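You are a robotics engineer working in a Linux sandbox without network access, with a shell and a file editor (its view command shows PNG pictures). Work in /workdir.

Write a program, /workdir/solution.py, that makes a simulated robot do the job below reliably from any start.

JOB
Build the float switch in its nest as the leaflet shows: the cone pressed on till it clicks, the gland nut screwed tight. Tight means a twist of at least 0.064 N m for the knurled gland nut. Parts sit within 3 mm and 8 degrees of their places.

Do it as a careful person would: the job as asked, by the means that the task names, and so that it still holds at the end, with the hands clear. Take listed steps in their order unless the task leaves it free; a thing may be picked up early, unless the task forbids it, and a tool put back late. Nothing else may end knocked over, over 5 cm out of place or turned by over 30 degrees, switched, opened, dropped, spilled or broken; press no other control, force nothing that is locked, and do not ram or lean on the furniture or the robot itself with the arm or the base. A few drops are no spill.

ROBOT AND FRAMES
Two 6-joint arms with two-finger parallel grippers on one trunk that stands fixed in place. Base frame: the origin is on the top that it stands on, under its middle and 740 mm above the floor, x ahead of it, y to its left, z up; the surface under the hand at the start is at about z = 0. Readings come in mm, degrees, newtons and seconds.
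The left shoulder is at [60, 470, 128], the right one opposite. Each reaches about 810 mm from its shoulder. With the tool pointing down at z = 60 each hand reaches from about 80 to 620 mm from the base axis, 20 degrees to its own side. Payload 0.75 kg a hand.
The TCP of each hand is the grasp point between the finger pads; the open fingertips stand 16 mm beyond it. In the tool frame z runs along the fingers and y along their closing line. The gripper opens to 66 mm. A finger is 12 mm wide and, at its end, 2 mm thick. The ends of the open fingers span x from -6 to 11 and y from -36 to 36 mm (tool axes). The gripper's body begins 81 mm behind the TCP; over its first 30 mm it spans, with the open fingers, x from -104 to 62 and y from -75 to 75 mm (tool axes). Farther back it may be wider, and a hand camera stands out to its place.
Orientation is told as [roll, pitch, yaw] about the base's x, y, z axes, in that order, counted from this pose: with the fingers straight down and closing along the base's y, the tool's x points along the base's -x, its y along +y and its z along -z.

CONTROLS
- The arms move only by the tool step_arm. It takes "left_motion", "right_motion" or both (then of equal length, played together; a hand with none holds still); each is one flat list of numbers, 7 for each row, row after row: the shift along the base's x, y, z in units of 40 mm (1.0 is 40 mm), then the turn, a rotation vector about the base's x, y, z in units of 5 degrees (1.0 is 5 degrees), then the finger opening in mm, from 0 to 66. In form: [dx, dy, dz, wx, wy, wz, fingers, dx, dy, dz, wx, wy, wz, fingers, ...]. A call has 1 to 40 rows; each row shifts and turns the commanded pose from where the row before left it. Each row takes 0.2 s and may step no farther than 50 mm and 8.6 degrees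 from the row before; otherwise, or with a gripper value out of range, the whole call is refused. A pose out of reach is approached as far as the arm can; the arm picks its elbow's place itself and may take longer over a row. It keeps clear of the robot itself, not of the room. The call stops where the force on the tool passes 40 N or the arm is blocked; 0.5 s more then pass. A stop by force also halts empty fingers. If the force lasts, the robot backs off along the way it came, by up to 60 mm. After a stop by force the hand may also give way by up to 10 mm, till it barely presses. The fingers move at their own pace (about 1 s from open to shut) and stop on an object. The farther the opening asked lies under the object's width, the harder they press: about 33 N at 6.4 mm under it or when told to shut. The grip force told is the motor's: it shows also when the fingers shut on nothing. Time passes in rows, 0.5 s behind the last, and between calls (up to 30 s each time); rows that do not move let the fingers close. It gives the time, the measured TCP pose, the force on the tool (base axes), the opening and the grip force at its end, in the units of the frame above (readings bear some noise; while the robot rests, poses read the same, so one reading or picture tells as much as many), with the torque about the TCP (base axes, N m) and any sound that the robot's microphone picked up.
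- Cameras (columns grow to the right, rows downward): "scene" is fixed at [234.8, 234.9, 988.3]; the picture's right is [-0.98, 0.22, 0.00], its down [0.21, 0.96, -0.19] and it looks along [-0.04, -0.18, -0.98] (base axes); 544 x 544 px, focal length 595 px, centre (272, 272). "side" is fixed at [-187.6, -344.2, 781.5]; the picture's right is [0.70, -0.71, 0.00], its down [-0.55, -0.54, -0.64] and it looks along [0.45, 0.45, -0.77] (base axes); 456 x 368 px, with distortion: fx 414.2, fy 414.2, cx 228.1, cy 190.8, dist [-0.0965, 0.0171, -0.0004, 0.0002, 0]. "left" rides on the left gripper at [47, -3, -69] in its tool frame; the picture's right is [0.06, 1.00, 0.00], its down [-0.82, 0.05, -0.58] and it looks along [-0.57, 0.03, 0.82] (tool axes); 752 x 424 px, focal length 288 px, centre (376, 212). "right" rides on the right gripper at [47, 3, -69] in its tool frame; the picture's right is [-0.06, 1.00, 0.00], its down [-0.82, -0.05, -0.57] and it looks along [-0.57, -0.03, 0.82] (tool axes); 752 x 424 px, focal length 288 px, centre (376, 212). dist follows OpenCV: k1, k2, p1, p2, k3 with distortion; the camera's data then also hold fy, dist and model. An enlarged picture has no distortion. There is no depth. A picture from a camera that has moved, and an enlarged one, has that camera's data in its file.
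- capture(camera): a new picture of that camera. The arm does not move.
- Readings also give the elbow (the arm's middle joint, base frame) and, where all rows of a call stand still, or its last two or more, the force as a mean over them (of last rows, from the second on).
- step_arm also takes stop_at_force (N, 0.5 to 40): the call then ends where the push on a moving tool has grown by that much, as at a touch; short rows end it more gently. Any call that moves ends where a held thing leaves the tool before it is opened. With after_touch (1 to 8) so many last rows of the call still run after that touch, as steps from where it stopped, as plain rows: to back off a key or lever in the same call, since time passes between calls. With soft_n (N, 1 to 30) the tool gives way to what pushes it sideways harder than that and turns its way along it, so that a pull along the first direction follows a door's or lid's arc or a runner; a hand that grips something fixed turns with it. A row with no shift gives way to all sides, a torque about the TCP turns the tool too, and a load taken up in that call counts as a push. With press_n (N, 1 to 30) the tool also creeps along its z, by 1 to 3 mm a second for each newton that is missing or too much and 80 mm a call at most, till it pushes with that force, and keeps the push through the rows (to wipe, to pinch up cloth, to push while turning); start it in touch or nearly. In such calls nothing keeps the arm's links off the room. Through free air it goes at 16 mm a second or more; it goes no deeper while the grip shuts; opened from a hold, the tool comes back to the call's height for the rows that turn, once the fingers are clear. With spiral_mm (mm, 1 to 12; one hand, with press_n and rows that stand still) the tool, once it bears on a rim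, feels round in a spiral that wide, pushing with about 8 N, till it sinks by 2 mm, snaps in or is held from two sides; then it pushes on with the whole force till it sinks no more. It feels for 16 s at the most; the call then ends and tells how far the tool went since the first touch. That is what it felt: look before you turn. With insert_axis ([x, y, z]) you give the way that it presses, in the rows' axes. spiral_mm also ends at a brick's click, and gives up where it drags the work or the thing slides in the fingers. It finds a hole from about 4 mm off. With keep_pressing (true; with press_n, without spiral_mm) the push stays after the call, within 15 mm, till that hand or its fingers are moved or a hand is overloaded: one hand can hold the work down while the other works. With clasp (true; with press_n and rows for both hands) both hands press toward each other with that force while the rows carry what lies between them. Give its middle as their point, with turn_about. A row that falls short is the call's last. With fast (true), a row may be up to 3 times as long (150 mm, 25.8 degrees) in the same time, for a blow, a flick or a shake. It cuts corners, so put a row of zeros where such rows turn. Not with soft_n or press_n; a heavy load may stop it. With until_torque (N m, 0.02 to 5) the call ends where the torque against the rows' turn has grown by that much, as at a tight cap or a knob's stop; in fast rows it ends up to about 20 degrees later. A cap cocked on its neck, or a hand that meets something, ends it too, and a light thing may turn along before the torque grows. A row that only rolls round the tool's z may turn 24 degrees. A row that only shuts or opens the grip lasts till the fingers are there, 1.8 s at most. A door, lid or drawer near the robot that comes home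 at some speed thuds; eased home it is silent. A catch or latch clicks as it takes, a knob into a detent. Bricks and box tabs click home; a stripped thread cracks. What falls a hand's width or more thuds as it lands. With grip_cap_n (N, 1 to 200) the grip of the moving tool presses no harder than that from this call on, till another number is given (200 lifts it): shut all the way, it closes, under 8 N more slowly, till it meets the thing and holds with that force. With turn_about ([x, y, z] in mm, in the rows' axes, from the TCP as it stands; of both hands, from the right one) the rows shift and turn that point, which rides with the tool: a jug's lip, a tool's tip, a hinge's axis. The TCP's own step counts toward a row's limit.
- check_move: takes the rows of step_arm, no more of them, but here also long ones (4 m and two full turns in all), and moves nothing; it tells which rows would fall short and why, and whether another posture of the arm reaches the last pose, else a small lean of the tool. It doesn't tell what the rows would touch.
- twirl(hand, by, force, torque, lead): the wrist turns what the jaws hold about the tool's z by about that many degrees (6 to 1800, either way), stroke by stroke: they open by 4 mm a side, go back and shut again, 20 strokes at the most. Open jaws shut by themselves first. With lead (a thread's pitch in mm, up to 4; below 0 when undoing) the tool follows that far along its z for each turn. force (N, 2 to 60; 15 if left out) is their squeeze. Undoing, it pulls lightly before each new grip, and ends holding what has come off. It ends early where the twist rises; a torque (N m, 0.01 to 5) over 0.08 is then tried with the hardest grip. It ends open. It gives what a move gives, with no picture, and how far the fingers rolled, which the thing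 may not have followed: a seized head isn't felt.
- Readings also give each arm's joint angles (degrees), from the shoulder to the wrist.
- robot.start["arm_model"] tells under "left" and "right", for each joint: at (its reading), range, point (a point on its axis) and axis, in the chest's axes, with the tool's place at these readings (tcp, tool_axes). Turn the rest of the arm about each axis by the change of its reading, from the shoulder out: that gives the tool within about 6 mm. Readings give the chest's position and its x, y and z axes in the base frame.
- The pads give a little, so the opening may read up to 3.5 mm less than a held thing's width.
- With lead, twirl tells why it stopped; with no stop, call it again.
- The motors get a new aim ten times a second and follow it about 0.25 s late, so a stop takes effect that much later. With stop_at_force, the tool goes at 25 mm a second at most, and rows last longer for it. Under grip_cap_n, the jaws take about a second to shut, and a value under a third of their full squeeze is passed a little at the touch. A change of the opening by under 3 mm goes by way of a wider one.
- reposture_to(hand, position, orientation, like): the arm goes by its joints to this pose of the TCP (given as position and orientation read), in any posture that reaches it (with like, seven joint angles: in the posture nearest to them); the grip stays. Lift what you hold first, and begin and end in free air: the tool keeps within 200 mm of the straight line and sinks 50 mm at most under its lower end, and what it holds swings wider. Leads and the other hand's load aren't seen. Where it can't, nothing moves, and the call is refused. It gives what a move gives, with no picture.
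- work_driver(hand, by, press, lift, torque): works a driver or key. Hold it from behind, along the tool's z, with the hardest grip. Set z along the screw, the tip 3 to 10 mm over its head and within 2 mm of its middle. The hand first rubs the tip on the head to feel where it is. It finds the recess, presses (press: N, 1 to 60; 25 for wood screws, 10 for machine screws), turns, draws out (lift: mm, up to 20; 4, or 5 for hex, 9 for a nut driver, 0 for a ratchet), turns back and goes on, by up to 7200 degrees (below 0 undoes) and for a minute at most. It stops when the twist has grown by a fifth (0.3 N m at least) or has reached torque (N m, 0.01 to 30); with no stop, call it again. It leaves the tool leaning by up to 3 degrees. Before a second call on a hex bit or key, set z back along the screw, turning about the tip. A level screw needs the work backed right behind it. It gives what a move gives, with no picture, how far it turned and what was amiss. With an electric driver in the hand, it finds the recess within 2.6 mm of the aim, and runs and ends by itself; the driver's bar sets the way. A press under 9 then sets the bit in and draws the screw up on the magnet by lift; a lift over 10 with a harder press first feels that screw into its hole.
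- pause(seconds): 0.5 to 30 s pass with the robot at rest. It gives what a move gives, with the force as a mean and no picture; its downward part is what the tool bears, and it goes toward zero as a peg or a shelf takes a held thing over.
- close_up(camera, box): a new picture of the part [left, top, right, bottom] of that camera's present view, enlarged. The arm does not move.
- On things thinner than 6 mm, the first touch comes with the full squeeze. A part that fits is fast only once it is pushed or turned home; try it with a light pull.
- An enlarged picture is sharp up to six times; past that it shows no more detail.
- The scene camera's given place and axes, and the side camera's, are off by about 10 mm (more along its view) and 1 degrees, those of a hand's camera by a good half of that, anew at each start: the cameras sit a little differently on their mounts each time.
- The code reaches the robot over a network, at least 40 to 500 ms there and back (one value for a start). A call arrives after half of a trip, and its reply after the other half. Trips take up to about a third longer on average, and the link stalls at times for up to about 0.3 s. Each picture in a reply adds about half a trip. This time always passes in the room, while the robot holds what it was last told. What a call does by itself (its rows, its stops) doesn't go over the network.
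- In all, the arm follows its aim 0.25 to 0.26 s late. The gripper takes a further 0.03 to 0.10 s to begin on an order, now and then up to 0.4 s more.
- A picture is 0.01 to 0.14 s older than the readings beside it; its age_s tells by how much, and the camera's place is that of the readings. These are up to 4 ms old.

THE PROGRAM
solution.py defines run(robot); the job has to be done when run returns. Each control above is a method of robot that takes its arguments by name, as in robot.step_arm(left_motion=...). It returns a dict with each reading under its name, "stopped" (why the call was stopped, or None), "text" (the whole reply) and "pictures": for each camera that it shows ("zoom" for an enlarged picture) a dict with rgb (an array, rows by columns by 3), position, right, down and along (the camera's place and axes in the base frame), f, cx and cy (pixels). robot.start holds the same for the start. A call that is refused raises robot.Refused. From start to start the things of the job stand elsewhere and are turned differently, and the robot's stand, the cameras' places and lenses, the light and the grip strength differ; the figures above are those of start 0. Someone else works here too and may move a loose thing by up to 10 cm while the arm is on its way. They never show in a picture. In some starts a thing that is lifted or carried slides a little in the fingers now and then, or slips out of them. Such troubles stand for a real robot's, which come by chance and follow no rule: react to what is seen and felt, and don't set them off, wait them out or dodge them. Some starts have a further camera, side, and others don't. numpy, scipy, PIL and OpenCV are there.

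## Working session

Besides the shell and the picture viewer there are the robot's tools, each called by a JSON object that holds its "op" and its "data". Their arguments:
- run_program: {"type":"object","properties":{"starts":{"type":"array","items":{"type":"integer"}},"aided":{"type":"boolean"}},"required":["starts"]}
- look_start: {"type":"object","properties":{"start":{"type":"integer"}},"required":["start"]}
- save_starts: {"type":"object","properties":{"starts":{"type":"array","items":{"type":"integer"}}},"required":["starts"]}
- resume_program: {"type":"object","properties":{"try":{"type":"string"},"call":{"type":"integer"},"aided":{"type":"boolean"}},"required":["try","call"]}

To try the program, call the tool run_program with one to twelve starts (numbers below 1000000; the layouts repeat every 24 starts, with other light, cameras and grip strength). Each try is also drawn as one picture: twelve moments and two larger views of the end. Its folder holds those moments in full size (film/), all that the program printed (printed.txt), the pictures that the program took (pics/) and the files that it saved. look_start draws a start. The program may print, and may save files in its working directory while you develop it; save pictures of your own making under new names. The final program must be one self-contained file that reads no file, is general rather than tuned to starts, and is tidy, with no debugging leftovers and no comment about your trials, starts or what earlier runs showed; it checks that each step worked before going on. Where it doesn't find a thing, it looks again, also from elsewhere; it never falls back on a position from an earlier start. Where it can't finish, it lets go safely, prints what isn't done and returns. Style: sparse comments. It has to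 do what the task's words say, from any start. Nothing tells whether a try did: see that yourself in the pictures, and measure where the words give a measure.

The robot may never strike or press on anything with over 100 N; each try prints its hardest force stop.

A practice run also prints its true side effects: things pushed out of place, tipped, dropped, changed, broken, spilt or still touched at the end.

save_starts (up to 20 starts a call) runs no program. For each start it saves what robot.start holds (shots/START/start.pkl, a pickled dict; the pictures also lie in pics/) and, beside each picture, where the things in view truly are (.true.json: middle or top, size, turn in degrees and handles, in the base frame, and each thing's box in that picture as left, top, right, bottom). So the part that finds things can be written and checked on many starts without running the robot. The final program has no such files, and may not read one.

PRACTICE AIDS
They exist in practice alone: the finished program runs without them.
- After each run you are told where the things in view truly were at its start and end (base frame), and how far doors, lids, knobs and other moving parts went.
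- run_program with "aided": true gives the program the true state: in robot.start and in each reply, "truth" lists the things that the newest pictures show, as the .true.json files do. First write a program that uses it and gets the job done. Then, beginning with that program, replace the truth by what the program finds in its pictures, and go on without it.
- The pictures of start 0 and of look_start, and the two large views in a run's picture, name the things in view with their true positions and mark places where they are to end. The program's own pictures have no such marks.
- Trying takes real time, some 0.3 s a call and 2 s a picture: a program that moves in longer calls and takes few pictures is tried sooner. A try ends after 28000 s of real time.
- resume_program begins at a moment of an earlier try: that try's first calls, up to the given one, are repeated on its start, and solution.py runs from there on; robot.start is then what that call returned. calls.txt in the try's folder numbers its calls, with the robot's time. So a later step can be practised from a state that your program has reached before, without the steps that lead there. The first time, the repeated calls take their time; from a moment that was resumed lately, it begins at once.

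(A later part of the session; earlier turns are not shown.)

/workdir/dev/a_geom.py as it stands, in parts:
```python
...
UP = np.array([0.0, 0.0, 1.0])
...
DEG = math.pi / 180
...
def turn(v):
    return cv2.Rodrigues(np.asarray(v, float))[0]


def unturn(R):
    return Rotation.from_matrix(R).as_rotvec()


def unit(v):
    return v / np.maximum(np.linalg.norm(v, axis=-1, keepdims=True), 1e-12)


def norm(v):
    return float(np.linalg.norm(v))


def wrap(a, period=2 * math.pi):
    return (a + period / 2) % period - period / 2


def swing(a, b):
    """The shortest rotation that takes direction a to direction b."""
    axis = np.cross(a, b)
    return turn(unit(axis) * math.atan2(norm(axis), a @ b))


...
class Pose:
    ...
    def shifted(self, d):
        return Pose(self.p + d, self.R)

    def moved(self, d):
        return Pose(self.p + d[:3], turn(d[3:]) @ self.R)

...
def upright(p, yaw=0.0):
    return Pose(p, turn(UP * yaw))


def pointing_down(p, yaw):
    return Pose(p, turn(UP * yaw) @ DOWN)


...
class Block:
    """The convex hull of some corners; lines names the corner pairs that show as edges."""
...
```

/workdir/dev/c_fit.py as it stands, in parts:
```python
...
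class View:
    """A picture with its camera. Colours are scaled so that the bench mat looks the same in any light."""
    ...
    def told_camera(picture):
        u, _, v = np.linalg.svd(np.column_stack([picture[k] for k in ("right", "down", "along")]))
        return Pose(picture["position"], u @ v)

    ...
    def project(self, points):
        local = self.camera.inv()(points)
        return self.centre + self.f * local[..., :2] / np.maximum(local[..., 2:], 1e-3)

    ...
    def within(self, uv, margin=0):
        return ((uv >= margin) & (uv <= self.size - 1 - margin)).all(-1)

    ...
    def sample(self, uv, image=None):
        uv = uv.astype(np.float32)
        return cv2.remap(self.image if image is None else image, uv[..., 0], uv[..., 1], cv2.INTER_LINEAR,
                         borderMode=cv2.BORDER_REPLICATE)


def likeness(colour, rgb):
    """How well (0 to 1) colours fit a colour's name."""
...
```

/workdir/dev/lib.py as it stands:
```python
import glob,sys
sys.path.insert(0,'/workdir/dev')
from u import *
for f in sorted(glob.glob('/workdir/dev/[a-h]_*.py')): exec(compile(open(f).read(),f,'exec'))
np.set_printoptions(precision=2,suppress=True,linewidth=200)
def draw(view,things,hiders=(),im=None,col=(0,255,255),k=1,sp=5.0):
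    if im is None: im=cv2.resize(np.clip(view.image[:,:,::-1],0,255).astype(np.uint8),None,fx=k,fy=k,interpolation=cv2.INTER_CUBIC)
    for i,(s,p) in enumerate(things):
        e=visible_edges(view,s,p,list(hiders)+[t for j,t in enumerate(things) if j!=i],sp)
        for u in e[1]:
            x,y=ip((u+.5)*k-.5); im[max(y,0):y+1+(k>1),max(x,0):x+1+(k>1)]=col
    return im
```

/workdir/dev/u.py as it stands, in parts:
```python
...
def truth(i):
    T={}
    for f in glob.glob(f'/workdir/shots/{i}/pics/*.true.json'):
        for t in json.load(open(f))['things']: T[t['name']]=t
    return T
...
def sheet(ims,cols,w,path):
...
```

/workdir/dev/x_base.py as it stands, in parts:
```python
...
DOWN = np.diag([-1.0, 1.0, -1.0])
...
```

View /workdir/pics/a.png

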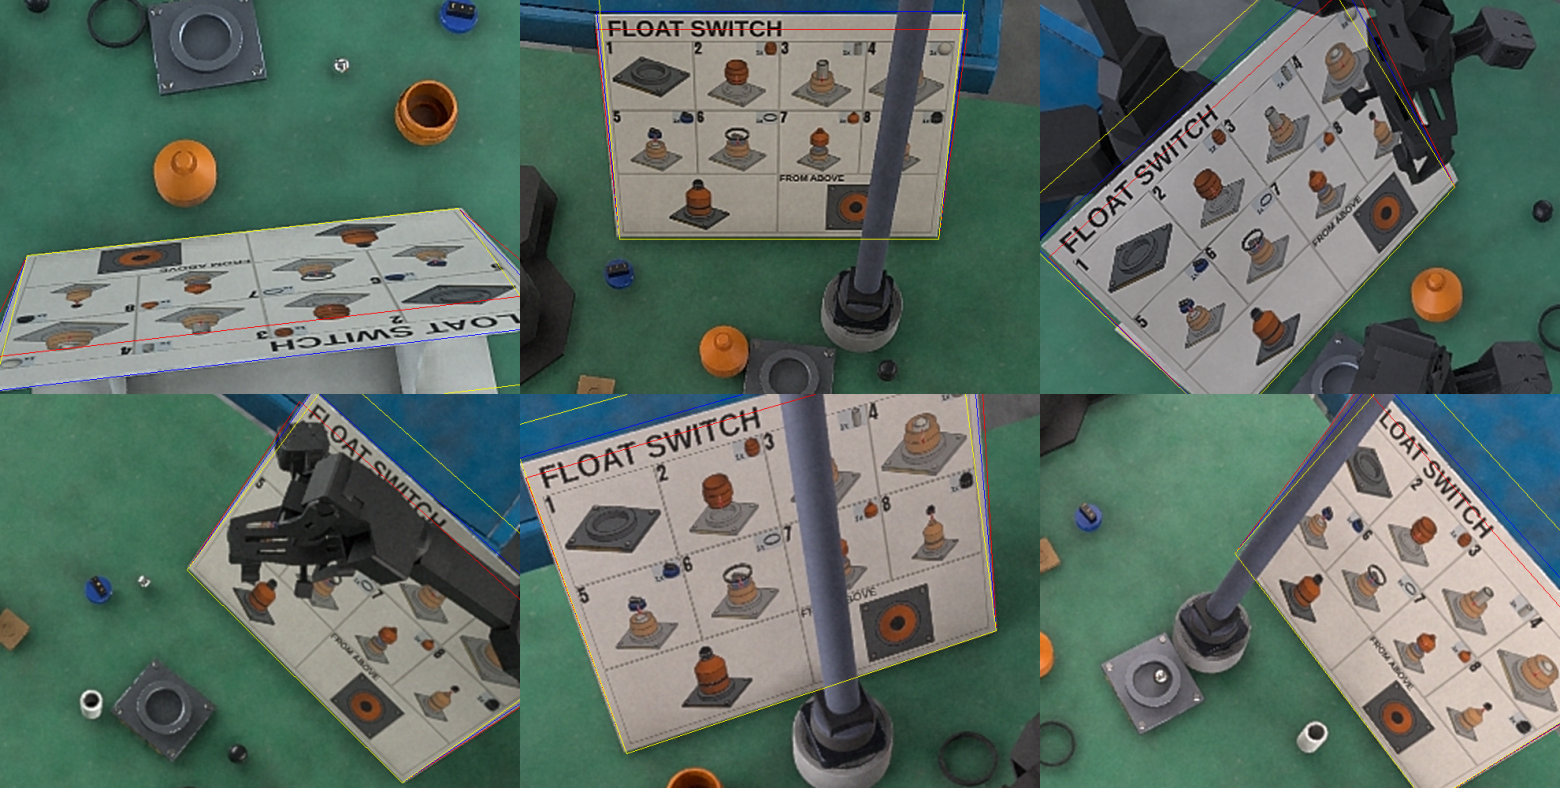

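```bash
cd /workdir
cat > dev/d_room.py <<'E'
# ---------------------------------------------------------------- the arms' geometry and the room around them

class Linkage:
    """An arm's geometry. Its joints: bearing, rise, elbow, and the wrist's roll, pitch and roll.

    A stance is a pose with the fingers straight down: bearing, radius and height from the shoulder, and roll.
    """
    AXES = np.array([(0, 0, 1), (0, -1, 0), (0, 1, 0), (1, 0, 0), (0, 1, 0), (1, 0, 0)], float)
    FLANGE = np.array([(0, 0, 1), (0, 1, 0), (-1, 0, 0)], float)
    ROLL = 160 * DEG

    def __init__(self, model, chest):
        points = np.array(model["point"]) + chest
        self.shoulder = points[1]
        self.upper, self.fore = norm(points[3] - points[1]), norm(points[5] - points[3])
        self.hand = norm(model["tcp"] + chest - points[5])

    def chain(self, q):
        """The tool's pose, and each joint's axis and place."""
        R, p, axes, places = np.eye(3), self.shoulder, [], []
        for angle, axis, length in zip(q, self.AXES, (0, self.upper, self.fore, 0, 0, self.hand)):
            axes.append(R @ axis)
            places.append(p)
            R = R @ turn(axis * angle)
            p = p + R[:, 0] * length
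        return Pose(p, R @ self.FLANGE), np.array(axes), np.array(places)

    def bends(self, radius, height):
        """Rise and elbow angle that put the wrist at this radius and height from the shoulder."""
        u, f, d = self.upper, self.fore, np.hypot(radius, height)
        rise = np.arctan2(height, radius) + np.arccos(np.clip((u * u + d * d - f * f) / (2 * u * d), -1, 1))
        return rise, np.arccos(np.clip((d * d - u * u - f * f) / (2 * u * f), -1, 1))

    def joints(self, pose):
        x, y, z = pose.p - self.hand * pose.R[:, 2] - self.shoulder
        bearing = math.atan2(y, x)
        rise, elbow = self.bends(math.hypot(x, y), z)
        M = turn((0, rise - elbow, 0)) @ turn(-UP * bearing) @ pose.R @ self.FLANGE.T
        return np.array([bearing, rise, elbow, math.atan2(M[1, 0], -M[2, 0]), math.acos(np.clip(M[0, 0], -1, 1)),
                         math.atan2(M[0, 1], M[0, 2])])

    def stance(self, p, yaw):
        x, y, _ = p - self.shoulder
        return np.array([math.atan2(y, x), math.hypot(x, y), p[2], wrap(yaw - math.atan2(y, x))])

    def pose(self, stance):
        bearing, radius, z, roll = stance
        x, y, _ = self.shoulder
        return pointing_down((x + radius * math.cos(bearing), y + radius * math.sin(bearing), z), bearing + roll)

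    def leeway(self, stances):
        """How far (roughly mm) stances lie within the arm's reach."""
        bearing, radius, z, roll = stances.T
        height = z + self.hand - self.shoulder[2]
        rise, elbow = self.bends(radius, height)
        return np.min([2 * (self.upper + self.fore - 5 - np.hypot(radius, height)), radius - 100,
                       300 * (32 * DEG - rise + elbow), 300 * (self.ROLL + 8 * DEG - abs(roll)),
                       300 * (165 * DEG - abs(bearing))], 0)

    def balls(self, stances, hand):
        """Spheres (x, y, z, radius) that cover the arm in each stance; hand gives those of the tool."""
        bearing, radius, z, roll = (column[:, None] for column in stances.T)
        height = z + self.hand - self.shoulder[2]
        rise, _ = self.bends(radius, height)
        elbow = self.upper * np.cos(rise), self.upper * np.sin(rise)
        upper, fore = np.array([0.6, 0.8, 1, 0.8, 0.6, 0.45, 0.3, 0.15]), np.array([0, 0, 0, 0.2, 0.4, 0.55, 0.7, 0.85])
        out, up = upper * elbow[0] + fore * radius, upper * elbow[1] + fore * height
        arm = [out * np.cos(bearing), out * np.sin(bearing), up + self.shoulder[2], 0 * up + [55, 55, 55, 52, 40, 38, 38, 38]]
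        c, s = np.cos(bearing + roll), np.sin(bearing + roll)
        x, y = -hand[:, 0], hand[:, 1]
        tool = [radius * np.cos(bearing) + c * x - s * y, radius * np.sin(bearing) + s * x + c * y, z - hand[:, 2],
                0 * z + hand[:, 3]]
        return np.concatenate([np.stack(arm, -1), np.stack(tool, -1)], 1) + [*self.shoulder[:2], 0, 0]


def hand_balls(gap):
    body = [(0, 0, -100, 24), (47, 0, -72, 18), (40, 0, -100, 20), (-45, 0, -105, 24), (-85, 0, -108, 26),
            (-115, 0, -115, 30), (0, 0, -140, 42), (0, 0, -195, 48)]
    for side in (-1, 1):
        body += [(0, 30 * side, -100, 24), (0, 60 * side, -100, 22)]
        body += [(x, side * (gap / 2 + y), z, r) for x, y, z, r in
                 ((2.5, 1, 12, 4.5), (2, 3, 3, 7), (1, 7, -10, 11), (-1, 12, -28, 16), (-5, 14, -55, 22))]
    return np.array(body, float)


def leaflet_face(across, up):
    """Points on the leaflet's printed face, counted from the middle of its bottom edge."""
    across, up = (v.ravel() for v in np.meshgrid(across, up))
    return np.column_stack([across, 0.5 * up - 96.5, np.maximum(0.866 * up, 0)])


LEAFLET = Block("white", np.vstack([leaflet_face([-210, 210], [0, 306]), [(-210, 100, 0), (210, 100, 0)],
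                                    [(-210, 62, 265), (210, 62, 265)]]))
POLE = np.array([-8.0, 0, 50]), unit(np.array([-0.27, 0, 1])), 20.0


def post_distance(balls, posts):
    """From each sphere to the nearest of some upright cylinders (x, y, radius, height)."""
    if not len(posts):
        return np.full(balls.shape[:-1], np.inf)
    x, y, radius, height = np.array(posts, np.float32).T
    aside = np.hypot(balls[..., :1] - x, balls[..., 1:2] - y) - radius
    above = balls[..., 2:3] - height
    distance = np.hypot(np.maximum(aside, 0), np.maximum(above, 0)) + np.minimum(np.maximum(aside, above), 0)
    return distance.min(-1) - balls[..., 3]


class Room:
    """What one arm must keep clear of: fixed posts, loose things as posts, the leaflet, the pole and the other arm."""

    def __init__(self, linkage, hand, fixed, loose, leaflet, other):
        self.linkage, self.hand = linkage, hand
        self.fixed, self.loose, self.leaflet, self.other = fixed, loose, leaflet, other.astype(np.float32)

    def clearance(self, stances):
        """The least distance to anything in each stance. Distances to the small loose things count double."""
        stances = np.atleast_2d(stances)
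        balls = self.linkage.balls(stances, self.hand).astype(np.float32)
        centres, radii = balls[..., :3], balls[..., 3]
        foot, axis, radius = POLE
        local = self.leaflet.inv()(centres)
        distances = [post_distance(balls, self.fixed), 2 * post_distance(balls, self.loose),
                     np.linalg.norm(np.cross(centres - foot, axis), axis=-1) - radius - radii,
                     (local @ LEAFLET.planes[:, :3].T + LEAFLET.planes[:, 3]).max(-1) - radii]
        if len(self.other):
            squares = ((centres ** 2).sum(-1)[..., None] + (self.other[:, :3] ** 2).sum(-1)
                       - 2 * centres @ self.other[:, :3].T)
            distances.append((np.sqrt(np.abs(squares)) - self.other[:, 3]).min(-1) - radii)
        return np.minimum(np.min(distances, (0, 2)), 2 * self.linkage.leeway(stances))

    def route(self, start, goal, comfort):
        """Corner stances from start to goal that keep their distance, and the least clearance on the way."""
        scale = np.array([400, 1, 1, 100.0])
        share = ((np.arange(10) + 0.5) / 10)[:, None]
        random = np.random.default_rng(0)

        def judge(vias):
            corners = np.concatenate([np.tile(start, (len(vias), 1, 1)), vias, np.tile(goal, (len(vias), 1, 1))], 1)
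            legs = np.diff(corners, axis=1)
            stances = corners[:, :-1, None] + share * legs[:, :, None]
            clear = self.clearance(stances.reshape(-1, 4)).reshape(stances.shape[:3])
            lack = np.maximum(1 - clear / comfort, 0)
            cost = (1 + 10 * lack ** 2).mean(2) * np.linalg.norm(legs * scale, axis=2)
            return cost.sum(1) + 100 * np.maximum(ends - clear.min((1, 2)), 0), clear.min((1, 2))

        ends = min(0.6 * comfort, *self.clearance([start, goal]))
        best = start + np.array([[1 / 3], [2 / 3]]) * (goal - start)
        cost, clear = judge(best[None])
        if clear[0] >= comfort:
            return [start, goal], clear[0]
        high = np.array([start, goal])
        high[:, 2] = max(start[2], goal[2])
        for attempt in range(3):
            for spread in (140, 140, 90, 60, 40, 25, 15):
                vias = random.normal(size=(60, 2, 4)) * (random.random((60, 2, 4)) < 0.6) * spread / scale
                vias[:30] += best
                vias[30:] += high if spread > 100 else best
                vias[0], vias[30] = best, high
                vias[..., 2] = np.maximum(vias[..., 2], min(start[2], goal[2]))
                cost, clear = judge(vias)
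                best = vias[np.argmin(cost)]
            if clear[np.argmin(cost)] > min(ends - 3, 10):
                break
        return [start, *best, goal], clear[np.argmin(cost)]


E
cat > dev/e_arm.py <<'E'
# ---------------------------------------------------------------- moving an arm

class Arm:
    """Drives one arm in true poses: its joints' zero offsets and their play are made up for."""

    def __init__(self, robot, side):
        self.robot, self.side = robot, side
        self.linkage = Linkage(robot.start["arm_model"][side], np.array(robot.start["chest position"]))
        self.offsets, self.slack = np.zeros(6), np.zeros(6)
        self.opening = 66.0
        self.held, self.hold = None, None
        self.read(robot.start)

    def read(self, reply):
        R = Rotation.from_euler("xyz", reply[self.side + "_orientation"], degrees=True).as_matrix() @ DOWN
        self.told = Pose(reply[self.side + "_position"], R)
        self.q = self.linkage.joints(self.told)
        self.gap, self.force = reply[self.side + "_finger_gap"], np.array(reply[self.side + "_force"])
        return reply

    @property
    def pose(self):
        return self.linkage.chain(self.q + self.offsets)[0]

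    @property
    def stance(self):
        return self.linkage.stance(self.pose.p, Pose(R=self.pose.R @ DOWN).yaw)

    def play(self, q):
        radius = self.linkage.upper * math.cos(q[1]) + self.linkage.fore * math.cos(q[1] - q[2])
        return np.array([0.12, radius / 480, 0.3, 0.06, 0.08, 0.06]) * DEG

    def rows(self, poses):
        """The rows that lead through poses, and the joints' slack after them."""
        rows, q, slack = [], self.q, self.slack
        aim = self.linkage.chain(q + slack)[0]
        for pose in poses:
            goal = self.linkage.joints(pose) - self.offsets
            goal[5] = q[5] + wrap(goal[5] - q[5])
            slack = np.where(np.abs(goal - q) > 0.02 * DEG, np.sign(goal - q) * self.play(goal), slack)
            q, last, aim = goal, aim, self.linkage.chain(goal + slack)[0]
            step = last.to(aim)
            count = math.ceil(max(norm(step[:3]) / 48, norm(step[3:]) / (8.4 * DEG), 1e-6))
            rows += [[*step[:3] / 40 / count, *step[3:] / (5 * DEG) / count, self.opening]] * count
        return rows, slack

    def send(self, rows, **options):
        for k in range(0, len(rows), 40):
            motion = [float(v) for row in rows[k:k + 40] for v in row]
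            reply = self.read(self.robot.step_arm(**{self.side + "_motion": motion}, **options))
            if reply["stopped"]:
                self.slack = np.zeros(6)
                break
        return reply

    def still(self, count):
        return [[0] * 6 + [self.opening]] * count

    def glide(self, poses, **options):
        rows, self.slack = self.rows(poses)
        return self.send(rows + self.still(1), **options)

    def straight(self, goal, pace=10.0, **options):
        """Moves in a line, by pace mm a row at most."""
        start = self.pose
        step = start.to(goal)
        count = math.ceil(max(norm(step[:3]) / pace, norm(step[3:]) / (6 * DEG), 1e-6))
        return self.glide([start.moved(step * (k + 1) / count) for k in range(count)], **options)

    def path(self, corners, goal):
        """Poses a row apart along corner stances, slow at each corner, from the present pose to goal."""
        stances = []
        for a, b in zip(corners, corners[1:]):
            d = np.abs(b - a)
            span = max(math.hypot(d[0] * max(a[1], b[1]), *d[1:3]) / 34, abs((b - a)[[0, 3]].sum()) / (7.5 * DEG))
            count = math.ceil(span + 2.5)
            speeds = np.minimum(np.minimum(np.arange(count), np.arange(count)[::-1]) + 0.7, 3)
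            stances += list(a + np.outer(np.cumsum(speeds) / speeds.sum(), b - a))
        first, final = self.linkage.pose(corners[0]).to(self.pose), self.linkage.pose(corners[-1]).to(goal)
        shares = (np.arange(len(stances)) + 1) / len(stances)
        return [self.linkage.pose(s).moved((1 - t) * first + t * final) for s, t in zip(stances, shares)]

    def settle(self, goal, tolerance=0.5):
        """Closes in on goal. The last millimetres are made by the wrist, which has the least play."""
        for _ in range(6):
            pose = self.pose
            miss = pose.to(goal)
            aside, level = norm(miss[:2]), abs(miss[2]) < 2 * tolerance
            if aside < tolerance and level and norm(miss[3:]) < 1.2 * DEG:
                return True
            wrist = pose.p - self.linkage.hand * pose.R[:, 2]
            R = swing(goal.R[:, 2], unit(goal.p - wrist))
            near = level and norm(unturn(R)) < 0.6 * DEG
            aim = Pose(wrist + self.linkage.hand * unit(goal.p - wrist), R @ goal.R) if near else goal
            if self.straight(aim)["stopped"]:
                break
        return False

    def set_fingers(self, opening, **options):
        self.opening = opening
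        return self.send(self.still(3), **options)


E
cat > dev/f_calibrate.py <<'E'
# ---------------------------------------------------------------- self-calibration

class Calibration:
    """Fits the cameras' places, the joints' zero offsets and the things' places to all sightings so far."""
    FLOOR = {"scene": (0.7, 0.7, 3, 0.01, 0.01, 0.005), "hand": (0.6, 0.6, 0.8, 0.005, 0.005, 0.005),
             "fingers": (0.2, 0.2, 0.4, 0.004, 0.004, 0.004)}

    def __init__(self, arms, pictures):
        self.arms = {arm.side: arm for arm in arms}
        self.told = {"scene": View.told_camera(pictures["scene"])}
        self.values, self.spreads, self.slots, self.sightings = np.zeros(0), np.zeros(0), {}, []
        self.add("scene", np.zeros(6), [10, 10, 15] + [1.0 * DEG] * 3)
        for arm in arms:
            self.told[arm.side] = arm.told.inv() @ View.told_camera(pictures[arm.side])
            self.add(arm.side, np.zeros(6), [5] * 3 + [0.6 * DEG] * 3)
            self.add((arm.side, "joints"), np.zeros(6), [2.0 * DEG] * 6)

    def add(self, key, values, spreads):
        self.slots[key] = slice(len(self.values), len(self.values) + len(values))
        self.values, self.spreads = np.r_[self.values, values], np.r_[self.spreads, spreads]
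        self.covariance = np.diag(self.spreads ** 2)

    def mount(self, eye):
        return self.told[eye].moved(self.values[self.slots[eye]])

    def camera(self, eye):
        return self.mount(eye) if eye == "scene" else self.arms[eye].pose @ self.mount(eye)

    def place(self, key):
        if key not in self.slots:
            return Pose()
        x, y, yaw = self.values[self.slots[key]]
        return upright((x, y, 0), yaw)

    def linearise(self, eye, q, key, relative):
        """A sighting's misfit, and how that changes with the values."""
        J = np.zeros((6, len(self.values)))
        tool = Pose()
        if q is not None:
            tool, axes, places = self.arms[eye].linkage.chain(q + self.values[self.slots[eye, "joints"]])
        camera = tool @ self.mount(eye)
        seen = camera @ relative
        J[:, self.slots[eye]] = np.block([[tool.R, np.cross(tool.R.T, seen.p - camera.p).T], [np.zeros((3, 3)), tool.R]])
        if q is not None:
            J[:, self.slots[eye, "joints"]] = np.hstack([np.cross(axes, seen.p - places), axes]).T
        place = self.place(key)
        if key in self.slots:
            J[[0, 1, 5], self.slots[key]] = -np.eye(3)
        if key not in ("nest", "fingers"):
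            place, J[5] = upright(place.p, seen.yaw), 0
        return place.to(seen), J

    def doubt(self, eye, key):
        """How far from its place (3 shifts, 3 turns) a thing may show in a camera."""
        q = None if eye == "scene" else self.arms[eye].q
        _, J = self.linearise(eye, q, key, self.camera(eye).inv() @ self.place(key))
        return np.sqrt(np.diag(J @ self.covariance @ J.T) + np.square(self.FLOOR["hand"]))

    def note(self, eye, key, view, found):
        """Adds a sighting. That of the fingers is made in the tool's frame."""
        kind = "scene" if eye == "scene" else "fingers" if key == "fingers" else "hand"
        if key not in self.slots and key not in ("fingers", "mast"):
            self.add(key, [*found.pose.p[:2], found.pose.yaw], [np.inf] * 3)
        noise = np.linalg.inv(found.information + np.diag([1e-4] * 3 + [1.0] * 3)) + np.diag(np.square(self.FLOOR[kind]))
        q = self.arms[eye].q if kind == "hand" else None
        self.sightings.append((eye, q, key, view.camera.inv() @ found.pose, np.linalg.inv(noise)))
        for step in range(5):
            H, pull = np.diag(self.spreads ** -2.0 + 1e-9), -self.values / self.spreads ** 2
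            for k, (*sighting, weight) in enumerate(self.sightings):
                misfit, J = self.linearise(*sighting)
                if step or k + 1 < len(self.sightings):
                    weight = weight / (1 + misfit @ weight @ misfit / 20)
                H += J.T @ weight @ J
                pull -= J.T @ weight @ misfit
            self.covariance = np.linalg.inv(H)
            self.values = self.values + self.covariance @ pull
        for side, arm in self.arms.items():
            arm.offsets = self.values[self.slots[side, "joints"]]


E
python3 - <<'E'
s=open('/workdir/dev/c_fit.py').read()
s+='''
def find_leaflet(view):
    """Searches, coarse to fine, for the face with paper inside its edges and mat outside."""
    evidence = (likeness("white", view.image) - likeness("mat", view.image)).astype(np.float32)
    across, up = np.linspace(-190, 190, 12), np.linspace(20, 280, 6)
    best = np.zeros(3)
    for reach, step, span, notch, band in ((700, 28, 180, 8, 26), (32, 8, 8, 2, 12), (8, 2, 2, 0.5, 6)):
        inside = [leaflet_face(across, [band]), leaflet_face([band - 210, 210 - band], up),
                  leaflet_face(across[1::3], up[1:4])]
        outside = [leaflet_face(across, [-2 * band]), leaflet_face([-210 - band, 210 + band], up)]
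        points = np.vstack(inside + outside)
        signs = np.where(np.arange(len(points)) < sum(map(len, inside)), 1.0, -1.0)
        shifts = np.arange(-reach, reach + 1, step)
        spots = np.stack(np.meshgrid(shifts, shifts, [0]), -1).reshape(-1, 3) + [*best[:2], 0]
        options = []
        for yaw in best[2] + np.arange(-span, span + notch, notch) * DEG:
            uv = view.project(spots[:, None] + upright((0, 0, 0), yaw)(points))
            scores = (view.sample(uv, evidence) * view.within(uv)) @ signs / len(signs)
            options.append((scores.max(), *spots[scores.argmax(), :2], yaw))
        score, *best = max(options)
    return upright((*best[:2], 0), best[2]), score


'''
open('/workdir/dev/c_fit.py','w').write(s)
E
cat > dev/t13.py <<'E'
exec(open('/workdir/dev/lib.py').read())
import time
class R: pass
NAMES={'float cup':'cup','ball guide':'guide','steel ball':'ball','microswitch carrier':'carrier','float gasket':'gasket','float cone':'cone','knurled gland nut':'nut','ball rest':'rest'}
SIZE={'cup':(30,50,40,66),'guide':(14,50,42,44),'ball':(10,20,4,36),'carrier':(19,28,4,54),'gasket':(30,8,2,66),'cone':(30,60,51,32),'nut':(12.5,22,4,40),'rest':(31,14,0,0)}
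for i in range(24):
    r=R(); r.start=st=start(i); arms=[Arm(r,s) for s in('left','right')]
    if i==0:
        for a in arms: print(a.q/DEG,a.told.to(a.pose),a.stance)
    v=View(st['pictures']['scene']); leaf,_=find_leaflet(v); T={NAMES[k]:t['centre'] for k,t in truth(i).items() if k in NAMES}
    if 'leaflet' in truth(i): L=truth(i)['leaflet']; leaf=upright((*L['centre'][:2],0),L['yaw']*DEG)
    fixed=[(0,0,50,45),(0,0,35,90)]+[p for a in arms for x,y,_ in [a.linkage.shoulder] for p in((x,y,108,25),(x,y,80,170),(x-120,y,85,85))]
    line=f'{i:2d} '
    for n in ('cup','guide','ball','carrier','gasket','cone','nut'):
        loose=[(*c[:2],*SIZE[m][:2]) for m,c in T.items() if m!=n]; line+=n[:3]+':'
        for a in arms:
            room=Room(a.linkage,hand_balls(SIZE[n][3]),fixed,loose,leaf,np.zeros((0,4)))
            yaws=np.arange(0,360,10)*DEG
            c=np.min([room.clearance([a.linkage.stance(np.array([*T[n][:2],z]),y) for y in yaws]) for z in SIZE[n][2]+16+np.array([0,15,30,50])],0)
            line+='%3d/'%min(99,c.max()) if c.max()>-20 else '  -/'
        line+=' '
    t=time.time(); out=[]
    for a,b in (arms,arms[::-1]):
        room=Room(a.linkage,hand_balls(66),fixed,[],leaf,b.linkage.balls(b.stance[None],hand_balls(66))[0])
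        cs,cl=room.route(a.stance,np.array([0,290,300,0.]),60); out.append((len(cs),round(float(cl)),round(float(room.clearance(a.stance)[0]))))
    print(line,out,round(time.time()-t,1))
E
python3 dev/t13.py
```

```text
[-53.84  48.98  32.28   0.03 107.42 -53.83] [ 0.  0.  0. -0. -0. -0.] [ -0.94 485.6  245.3    0.94]
[39.73 74.94 76.55  0.09 88.97 39.72] [ 0.  0.  0.  0. -0.  0.] [  0.69 377.32 215.3   -0.69]
 0 cup: 29/  0/ gui: 64/-16/ bal: 39/  1/ car:  -/ 33/ gas: 81/  -/ con: 78/  -/ nut:  -/ -3/  [(4, 52, 51), (4, 38, 42)] 0.4
 1 cup:  -/ 59/ gui:  -/ 85/ bal:  -/ 66/ car:  -/ 85/ gas: 46/  -/ con: 74/  -/ nut: 42/ 38/  [(2, 84, 84), (4, 55, 54)] 0.2
 2 cup: 85/  -/ gui: 41/  -/ bal: 20/  -/ car: 51/  -/ gas: 84/  -/ con: 85/  -/ nut: 20/ 20/  [(2, 84, 84), (4, 13, 3)] 0.2
 3 cup: 15/ 47/ gui:  -/ 22/ bal:  -/ 70/ car:  -/ 50/ gas:-14/  -/ con: 22/  -/ nut: -4/ 61/  [(4, 3, 2), (2, 71, 71)] 0.2
 4 cup:  -/ 34/ gui: 66/  -/ bal: 12/ 12/ car:  -/ 73/ gas: 47/ 39/ con:  -/ 64/ nut: 70/  -/  [(2, 69, 69), (2, 71, 70)] 0.0
 5 cup: -2/ 62/ gui:  -/ 24/ bal:  -/ 12/ car:  -/ 38/ gas: 14/  -/ con: -4/  -/ nut: -1/  -/  [(4, 3, 4), (4, 46, 45)] 0.4
 6 cup:  -/ 68/ gui:  -/ 82/ bal: 42/ 50/ car:  -/ 62/ gas: 19/ 19/ con:  -/ 42/ nut: 57/  -/  [(2, 73, 72), (2, 64, 63)] 0.0
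 7 cup:  -/ 79/ gui: 60/ 43/ bal:  -/ 71/ car:  -/ 16/ gas: 42/ 43/ con:  -/ 83/ nut:  5/  5/  [(2, 85, 85), (2, 86, 86)] 0.0
 8 cup:  -/ 35/ gui:  -/ 28/ bal:  -/ 43/ car:-13/ 37/ gas: -9/ 16/ con: 77/  -/ nut: 77/  -/  [(2, 85, 85), (4, 23, 23)] 0.2
 9 cup: 61/  -/ gui: 86/  -/ bal: 73/  -/ car: 67/  -/ gas: 78/  -/ con: 50/  -/ nut: 50/  -/  [(2, 86, 86), (2, 85, 85)] 0.0
10 cup:  -/ 79/ gui:  -/ 18/ bal:  -/ 71/ car:  -/ 46/ gas: 41/-10/ con: 74/  -/ nut: 27/ 27/  [(4, 37, 16), (2, 85, 85)] 0.2
11 cup:  -/ 17/ gui:-11/ 51/ bal:  -/ 14/ car:  -/ 31/ gas:  -/  -/ con: 22/  -/ nut:  -/  -/  [(4, 37, 66), (4, 56, 55)] 0.4
12 cup:  -/ 83/ gui: 22/ 22/ bal:  -/ 85/ car:  -/ 19/ gas: 64/ 16/ con: 77/  -/ nut:  -/ 64/  [(4, 43, 9), (2, 86, 86)] 0.2
13 cup: 56/ 39/ gui: 56/ 38/ bal:  -/ 52/ car:  -/ 51/ gas: 47/  -/ con: 86/  -/ nut: 49/  -/  [(2, 82, 82), (2, 63, 63)] 0.0
14 cup: 82/  -/ gui: 77/  -/ bal: 33/  -/ car: 59/  -/ gas: 54/ 38/ con: 39/ 65/ nut: 39/  0/  [(2, 87, 87), (4, 44, 17)] 0.2
15 cup:  2/ 38/ gui:  -/  9/ bal:  -/ 84/ car: 15/ 38/ gas: 25/  -/ con: 16/  -/ nut: -4/  -/  [(4, 16, 15), (2, 66, 65)] 0.2
16 cup: 38/ 65/ gui:  -/ 81/ bal: 16/ 17/ car:  -/ 69/ gas: 84/  -/ con: 43/  -/ nut: 58/  -/  [(2, 87, 87), (2, 85, 85)] 0.0
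17 cup:  -/ 83/ gui:  -/ 44/ bal:  -/ 83/ car:  -/ 41/ gas: 84/  -/ con: 85/  -/ nut: 73/  -/  [(4, 56, 55), (2, 83, 82)] 0.2
18 cup: 42/ 48/ gui:  -/ 81/ bal:  -/ 69/ car:  -/ 67/ gas: 42/ 38/ con: 52/  -/ nut: 73/  -/  [(2, 70, 69), (2, 75, 75)] 0.0
19 cup: 84/  -/ gui: 45/  -/ bal: 83/  -/ car: 12/  -/ gas: 79/  -/ con: 49/  -/ nut: 16/  1/  [(2, 86, 86), (2, 85, 85)] 0.0
20 cup: 77/  -/ gui: 84/  -/ bal: 45/  -/ car: 58/  -/ gas: 33/ 19/ con:  -/-15/ nut: 45/  8/  [(2, 83, 83), (4, -30, -37)] 0.2
21 cup:  -/ 82/ gui:  -/ 57/ bal:  -/ 48/ car:  -/ 74/ gas: 50/ 40/ con: 85/  -/ nut: 70/  -/  [(2, 85, 85), (2, 86, 86)] 0.0
22 cup:  -/ 37/ gui:  -/ 71/ bal:  -/ 66/ car:  -/ 64/ gas: 38/ 43/ con: 40/  -/ nut: 66/  -/  [(4, 50, 45), (2, 86, 86)] 0.2
23 cup: 41/ 47/ gui: 77/  -/ bal:  -/ 45/ car: 44/ 39/ gas: 77/  -/ con: 84/  -/ nut: 70/  -/  [(2, 85, 85), (4, 53, 52)] 0.2
```

```bash
cd /workdir; cat > dev/t14.py <<'E'
exec(open('/workdir/dev/lib.py').read())
class R: pass
ims=[]
for i in range(24):
    st=start(i)
    if 'side' in st['pictures']:
        im=st['pictures']['side']['rgb'][:,:,::-1].copy(); cv2.putText(im,str(i),(5,30),0,1,(0,255,255),2); ims.append(im)
print(len(ims)); sheet(ims,4,390,'pics/a.png')
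E
python3 dev/t14.py
```

```text
24
```

View /workdir/pics/a.png

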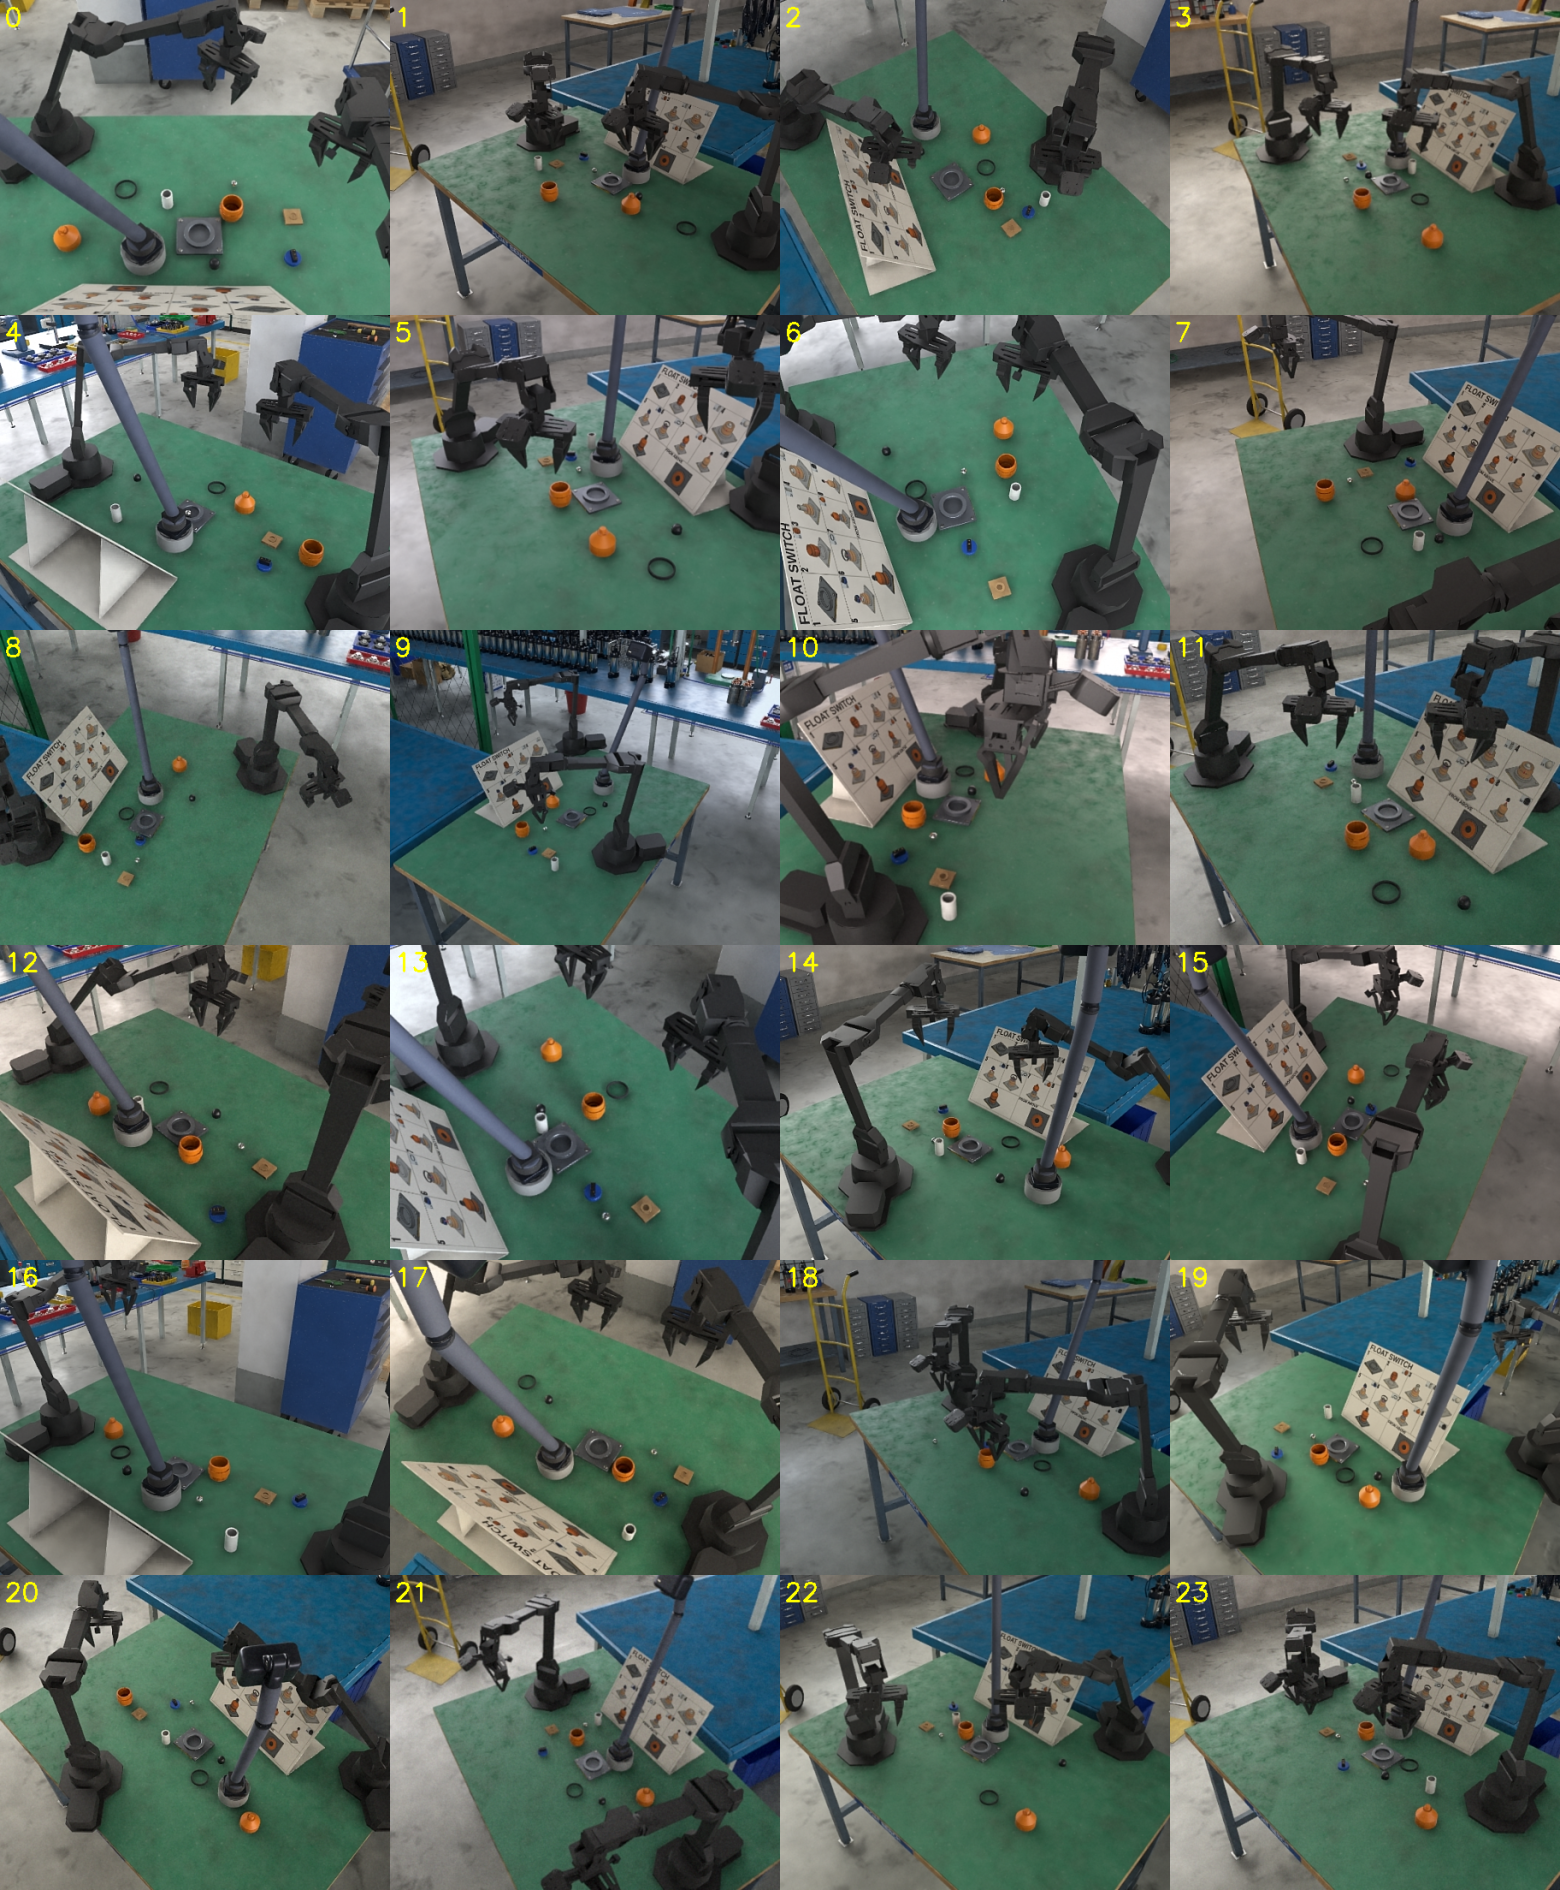

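```bash
cd /workdir; python3 - <<'E'
s=open('dev/d_room.py').read()
a=s.index("    def stance(self, p, yaw):"); b=s.index("def hand_balls")
s=s[:a]+'''    def stance(self, pose):
        x, y, _ = pose.p - self.shoulder
        bearing, yaw = math.atan2(y, x), math.atan2(-pose.R[0, 1], pose.R[1, 1])
        return np.array([bearing, math.hypot(x, y), pose.p[2], wrap(yaw - bearing), math.asin(pose.R[2, 0])])

    def tools(self, stances):
        bearing, radius, z, roll, lean = stances.T
        c, s, cl, sl = np.cos(bearing + roll), np.sin(bearing + roll), np.cos(lean), np.sin(lean)
        p = np.column_stack([radius * np.cos(bearing), radius * np.sin(bearing), z]) + [*self.shoulder[:2], 0]
        return p, np.array([[-c * cl, -s, -c * sl], [-s * cl, c, -s * sl], [sl, 0 * c, -cl]]).transpose(2, 0, 1)

    def pose(self, stance):
        return Pose(*(v[0] for v in self.tools(stance[None])))

    def balls(self, stances, hand):
        """Spheres (x, y, z, radius) that cover the arm in each stance, and how far (roughly mm) it is within reach."""
        p, R = self.tools(stances)
        wrist = p - self.hand * R[:, :, 2] - self.shoulder
        radius, outward = np.hypot(*wrist[:, :2].T), unit(wrist * [1, 1, 0])
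        rise, elbow = self.bends(radius, wrist[:, 2])
        along, back, fore = (np.cos(a)[:, None] * outward + np.outer(np.sin(a), UP)
                             for a in (rise, rise + math.pi / 2, rise - elbow))
        links = self.LINKS[:, :3] @ np.stack([along, back, fore], 1) + self.shoulder
        centres = np.concatenate([links, p[:, None] + hand[:, :3] @ R.transpose(0, 2, 1)], 1)
        radii = np.tile(np.r_[self.LINKS[:, 3], hand[:, 3]], (len(p), 1))
        pitch = np.arccos(np.clip((fore * R[:, :, 2]).sum(1), -1, 1))
        leeway = [2 * (self.upper + self.fore - 5 - np.linalg.norm(wrist, axis=1)), radius - 100,
                  300 * (122 * DEG - pitch), 300 * (pitch - 20 * DEG), 300 * (168 * DEG - abs(stances[:, 3])),
                  300 * (165 * DEG - abs(stances[:, 0]))]
        return np.dstack([centres, radii]).astype(np.float32), np.min(leeway, 0)


'''+s[b:]
s=s.replace('''    A stance is a pose with the fingers straight down: bearing, radius and height from the shoulder, and roll.
''','''    A stance is a tool pose with a level closing line: bearing and radius from the shoulder, height, roll and lean.
''').replace('''    ROLL = 160 * DEG
''','''    LINKS = np.array([(130, 26, 0, 32), (170, 34, 0, 32), (210, 42, 0, 32), (250, 48, 0, 34), (290, 45, 0, 42),
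                      (306, 0, 0, 44), (306, 0, 50, 42), (306, 0, 100, 30), (306, 0, 140, 30), (306, 0, 180, 32),
                      (306, 0, 220, 36), (306, 0, 260, 38)], float)
''')
s=s.replace('''        stances = np.atleast_2d(stances)
        balls = self.linkage.balls(stances, self.hand).astype(np.float32)
''','''        balls, leeway = self.linkage.balls(np.atleast_2d(stances), self.hand)
''').replace("2 * self.linkage.leeway(stances))","2 * leeway)").replace("other.astype(np.float32)","other")
s=s.replace("scale = np.array([400, 1, 1, 100.0])","scale = np.array([400, 1, 1, 100, 400.0])").replace("stances.reshape(-1, 4)","stances.reshape(-1, 5)").replace("(60, 2, 4)","(60, 2, 5)")
s=s.replace("(60, 2, 5)) < 0.6)","(60, 2, 5)) < 0.5)")
open('dev/d_room.py','w').write(s)
s=open('dev/e_arm.py').read()
s=s.replace("self.linkage.stance(self.pose.p, Pose(R=self.pose.R @ DOWN).yaw)","self.linkage.stance(self.pose)")
s=s.replace("""            span = max(math.hypot(d[0] * max(a[1], b[1]), *d[1:3]) / 34, abs((b - a)[[0, 3]].sum()) / (7.5 * DEG))
""","""            twist = math.hypot(b[0] + b[3] - a[0] - a[3], 2 * d[4])
            span = max(math.hypot(d[0] * max(a[1], b[1]), *d[1:3]) / 34, twist / (7.5 * DEG))
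""")
open('dev/e_arm.py','w').write(s)
s=open('dev/a_geom.py').read()
s=s.replace('''def pointing_down(p, yaw):
    return Pose(p, turn(UP * yaw) @ DOWN)''','''def pointing_down(p, yaw, lean=0.0):
    return Pose(p, turn(UP * yaw) @ DOWN @ turn((0, lean, 0)))''')
open('dev/a_geom.py','w').write(s)
s=open('dev/t13.py').read()
a=s.index("            c=np.min("); b=s.index("        line+=' '")
s=s[:a]+'''            res=[]
            for lean in (0,12,-12,24,-24,36,-36):
                G=[pointing_down((*T[n][:2],SIZE[n][2]),y,lean*DEG)@Pose((0,0,-16)) for y in yaws]
                res.append(np.min([room.clearance([a.linkage.stance(g.shifted(UP*z)) for g in G]) for z in (0,15,30,50)],0).max())
            R0.append(res)
        R0=np.array(R0); line+='%2d'%R0[:,0].max()
        if R0[:,0].max()<30: line+=str(np.maximum(R0[:,1::2],R0[:,2::2]).max(0).astype(int))
'''+s[b:]
s=s.replace("line+=n[:3]+':'","line+=n[:3]+':'; R0=[]").replace("[0])\n            cs","[0][0])\n            cs").replace("hand_balls(66))[0])","hand_balls(66))[0][0])").replace("300,0.]","300,0,0.]")
open('dev/t13.py','w').write(s)
E
python3 dev/t13.py
```

```text
[-53.84  48.98  32.28   0.03 107.42 -53.83] [ 0.  0.  0. -0. -0. -0.] [ -0.94 485.6  245.3    0.94   0.01]
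[39.73 74.94 76.55  0.09 88.97 39.72] [ 0.  0.  0.  0. -0.  0.] [  0.69 377.32 215.3   -0.69   0.01]
 0 cup:30 gui:52 bal:28[33 40 42] car:57 gas:58 con:57 nut:35  [(4, 43, 42), (4, 44, 58)] 0.4
 1 cup:49 gui:51 bal:56 car:54 gas:46 con:56 nut:42  [(4, 56, 58), (4, 46, 45)] 0.4
 2 cup:56 gui:39 bal:20[33 34 28] car:51 gas:56 con:56 nut:20[30 43 42]  [(4, 51, 50), (4, 20, 7)] 0.4
 3 cup:38 gui:22[19 26 27] bal:55 car:50 gas:18[25 29 33] con:39 nut:50  [(4, 19, 25), (4, 55, 55)] 0.4
 4 cup:34 gui:57 bal:12[19 33 41] car:53 gas:38 con:52 nut:50  [(4, 55, 54), (4, 55, 55)] 0.4
 5 cup:51 gui:24[52 56 56] bal:12[17 28 36] car:38 gas:29[35 41 45] con:16[24 30 36] nut:24[29 34 31]  [(4, 35, 36), (4, 36, 34)] 0.4
 6 cup:54 gui:58 bal:41 car:57 gas:19[30 45 52] con:30 nut:57  [(4, 56, 56), (4, 52, 52)] 0.4
 7 cup:58 gui:50 bal:54 car:16[18 21 21] gas:31 con:57 nut: 5[12 19  5]  [(4, 56, 58), (4, 56, 56)] 0.4
 8 cup:46 gui:53 bal:45 car:37 gas:29[41 45 46] con:57 nut:57  [(4, 56, 58), (4, 24, 24)] 0.4
 9 cup:51 gui:54 bal:56 car:56 gas:57 con:48 nut:50  [(4, 56, 56), (4, 56, 58)] 0.4
10 cup:58 gui:18[31 43 44] bal:56 car:45 gas:41 con:56 nut:27[39 42 43]  [(4, 30, 14), (4, 51, 51)] 0.5
11 cup:14[34 45 48] gui:42 bal:14[23 33 30] car:31 gas:-25[ 5 27 37] con:52 nut:32  [(4, 36, 58), (4, 47, 46)] 0.4
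12 cup:58 gui:22[31 32 36] bal:56 car:19[22 26 26] gas:52 con:58 nut:52  [(4, 29, 6), (4, 56, 58)] 0.4
13 cup:47 gui:55 bal:52 car:51 gas:38 con:54 nut:49  [(4, 56, 58), (4, 52, 51)] 0.5
14 cup:58 gui:47 bal:33 car:50 gas:45 con:54 nut:39  [(4, 56, 56), (4, 31, 15)] 0.5
15 cup:38 gui: 9[25 34 35] bal:56 car:19[31 39 41] gas:47 con:48 nut:23[33 35 31]  [(4, 26, 44), (4, 53, 53)] 0.4
16 cup:53 gui:55 bal:17[28 40 41] car:50 gas:56 con:39 nut:57  [(4, 56, 56), (4, 56, 58)] 0.4
17 cup:57 gui:44 bal:57 car:41 gas:56 con:55 nut:56  [(4, 47, 46), (4, 56, 58)] 0.4
18 cup:40 gui:58 bal:54 car:53 gas:42 con:40 nut:56  [(4, 55, 55), (4, 56, 57)] 0.4
19 cup:50 gui:45 bal:57 car:12[24 35 36] gas:57 con:49 nut:16[27 39 45]  [(4, 54, 54), (4, 56, 58)] 0.4
20 cup:57 gui:56 bal:41 car:48 gas:33 con:-15[18 30 47] nut:45  [(4, 56, 59), (4, 13, -8)] 0.4
21 cup:58 gui:56 bal:48 car:56 gas:41 con:56 nut:55  [(4, 56, 58), (4, 56, 57)] 0.4
22 cup:37 gui:57 bal:57 car:52 gas:32 con:25[38 46 48] nut:57  [(4, 42, 40), (4, 56, 57)] 0.3
23 cup:47 gui:47 bal:45 car:33 gas:57 con:50 nut:55  [(4, 56, 58), (4, 44, 43)] 0.4
```

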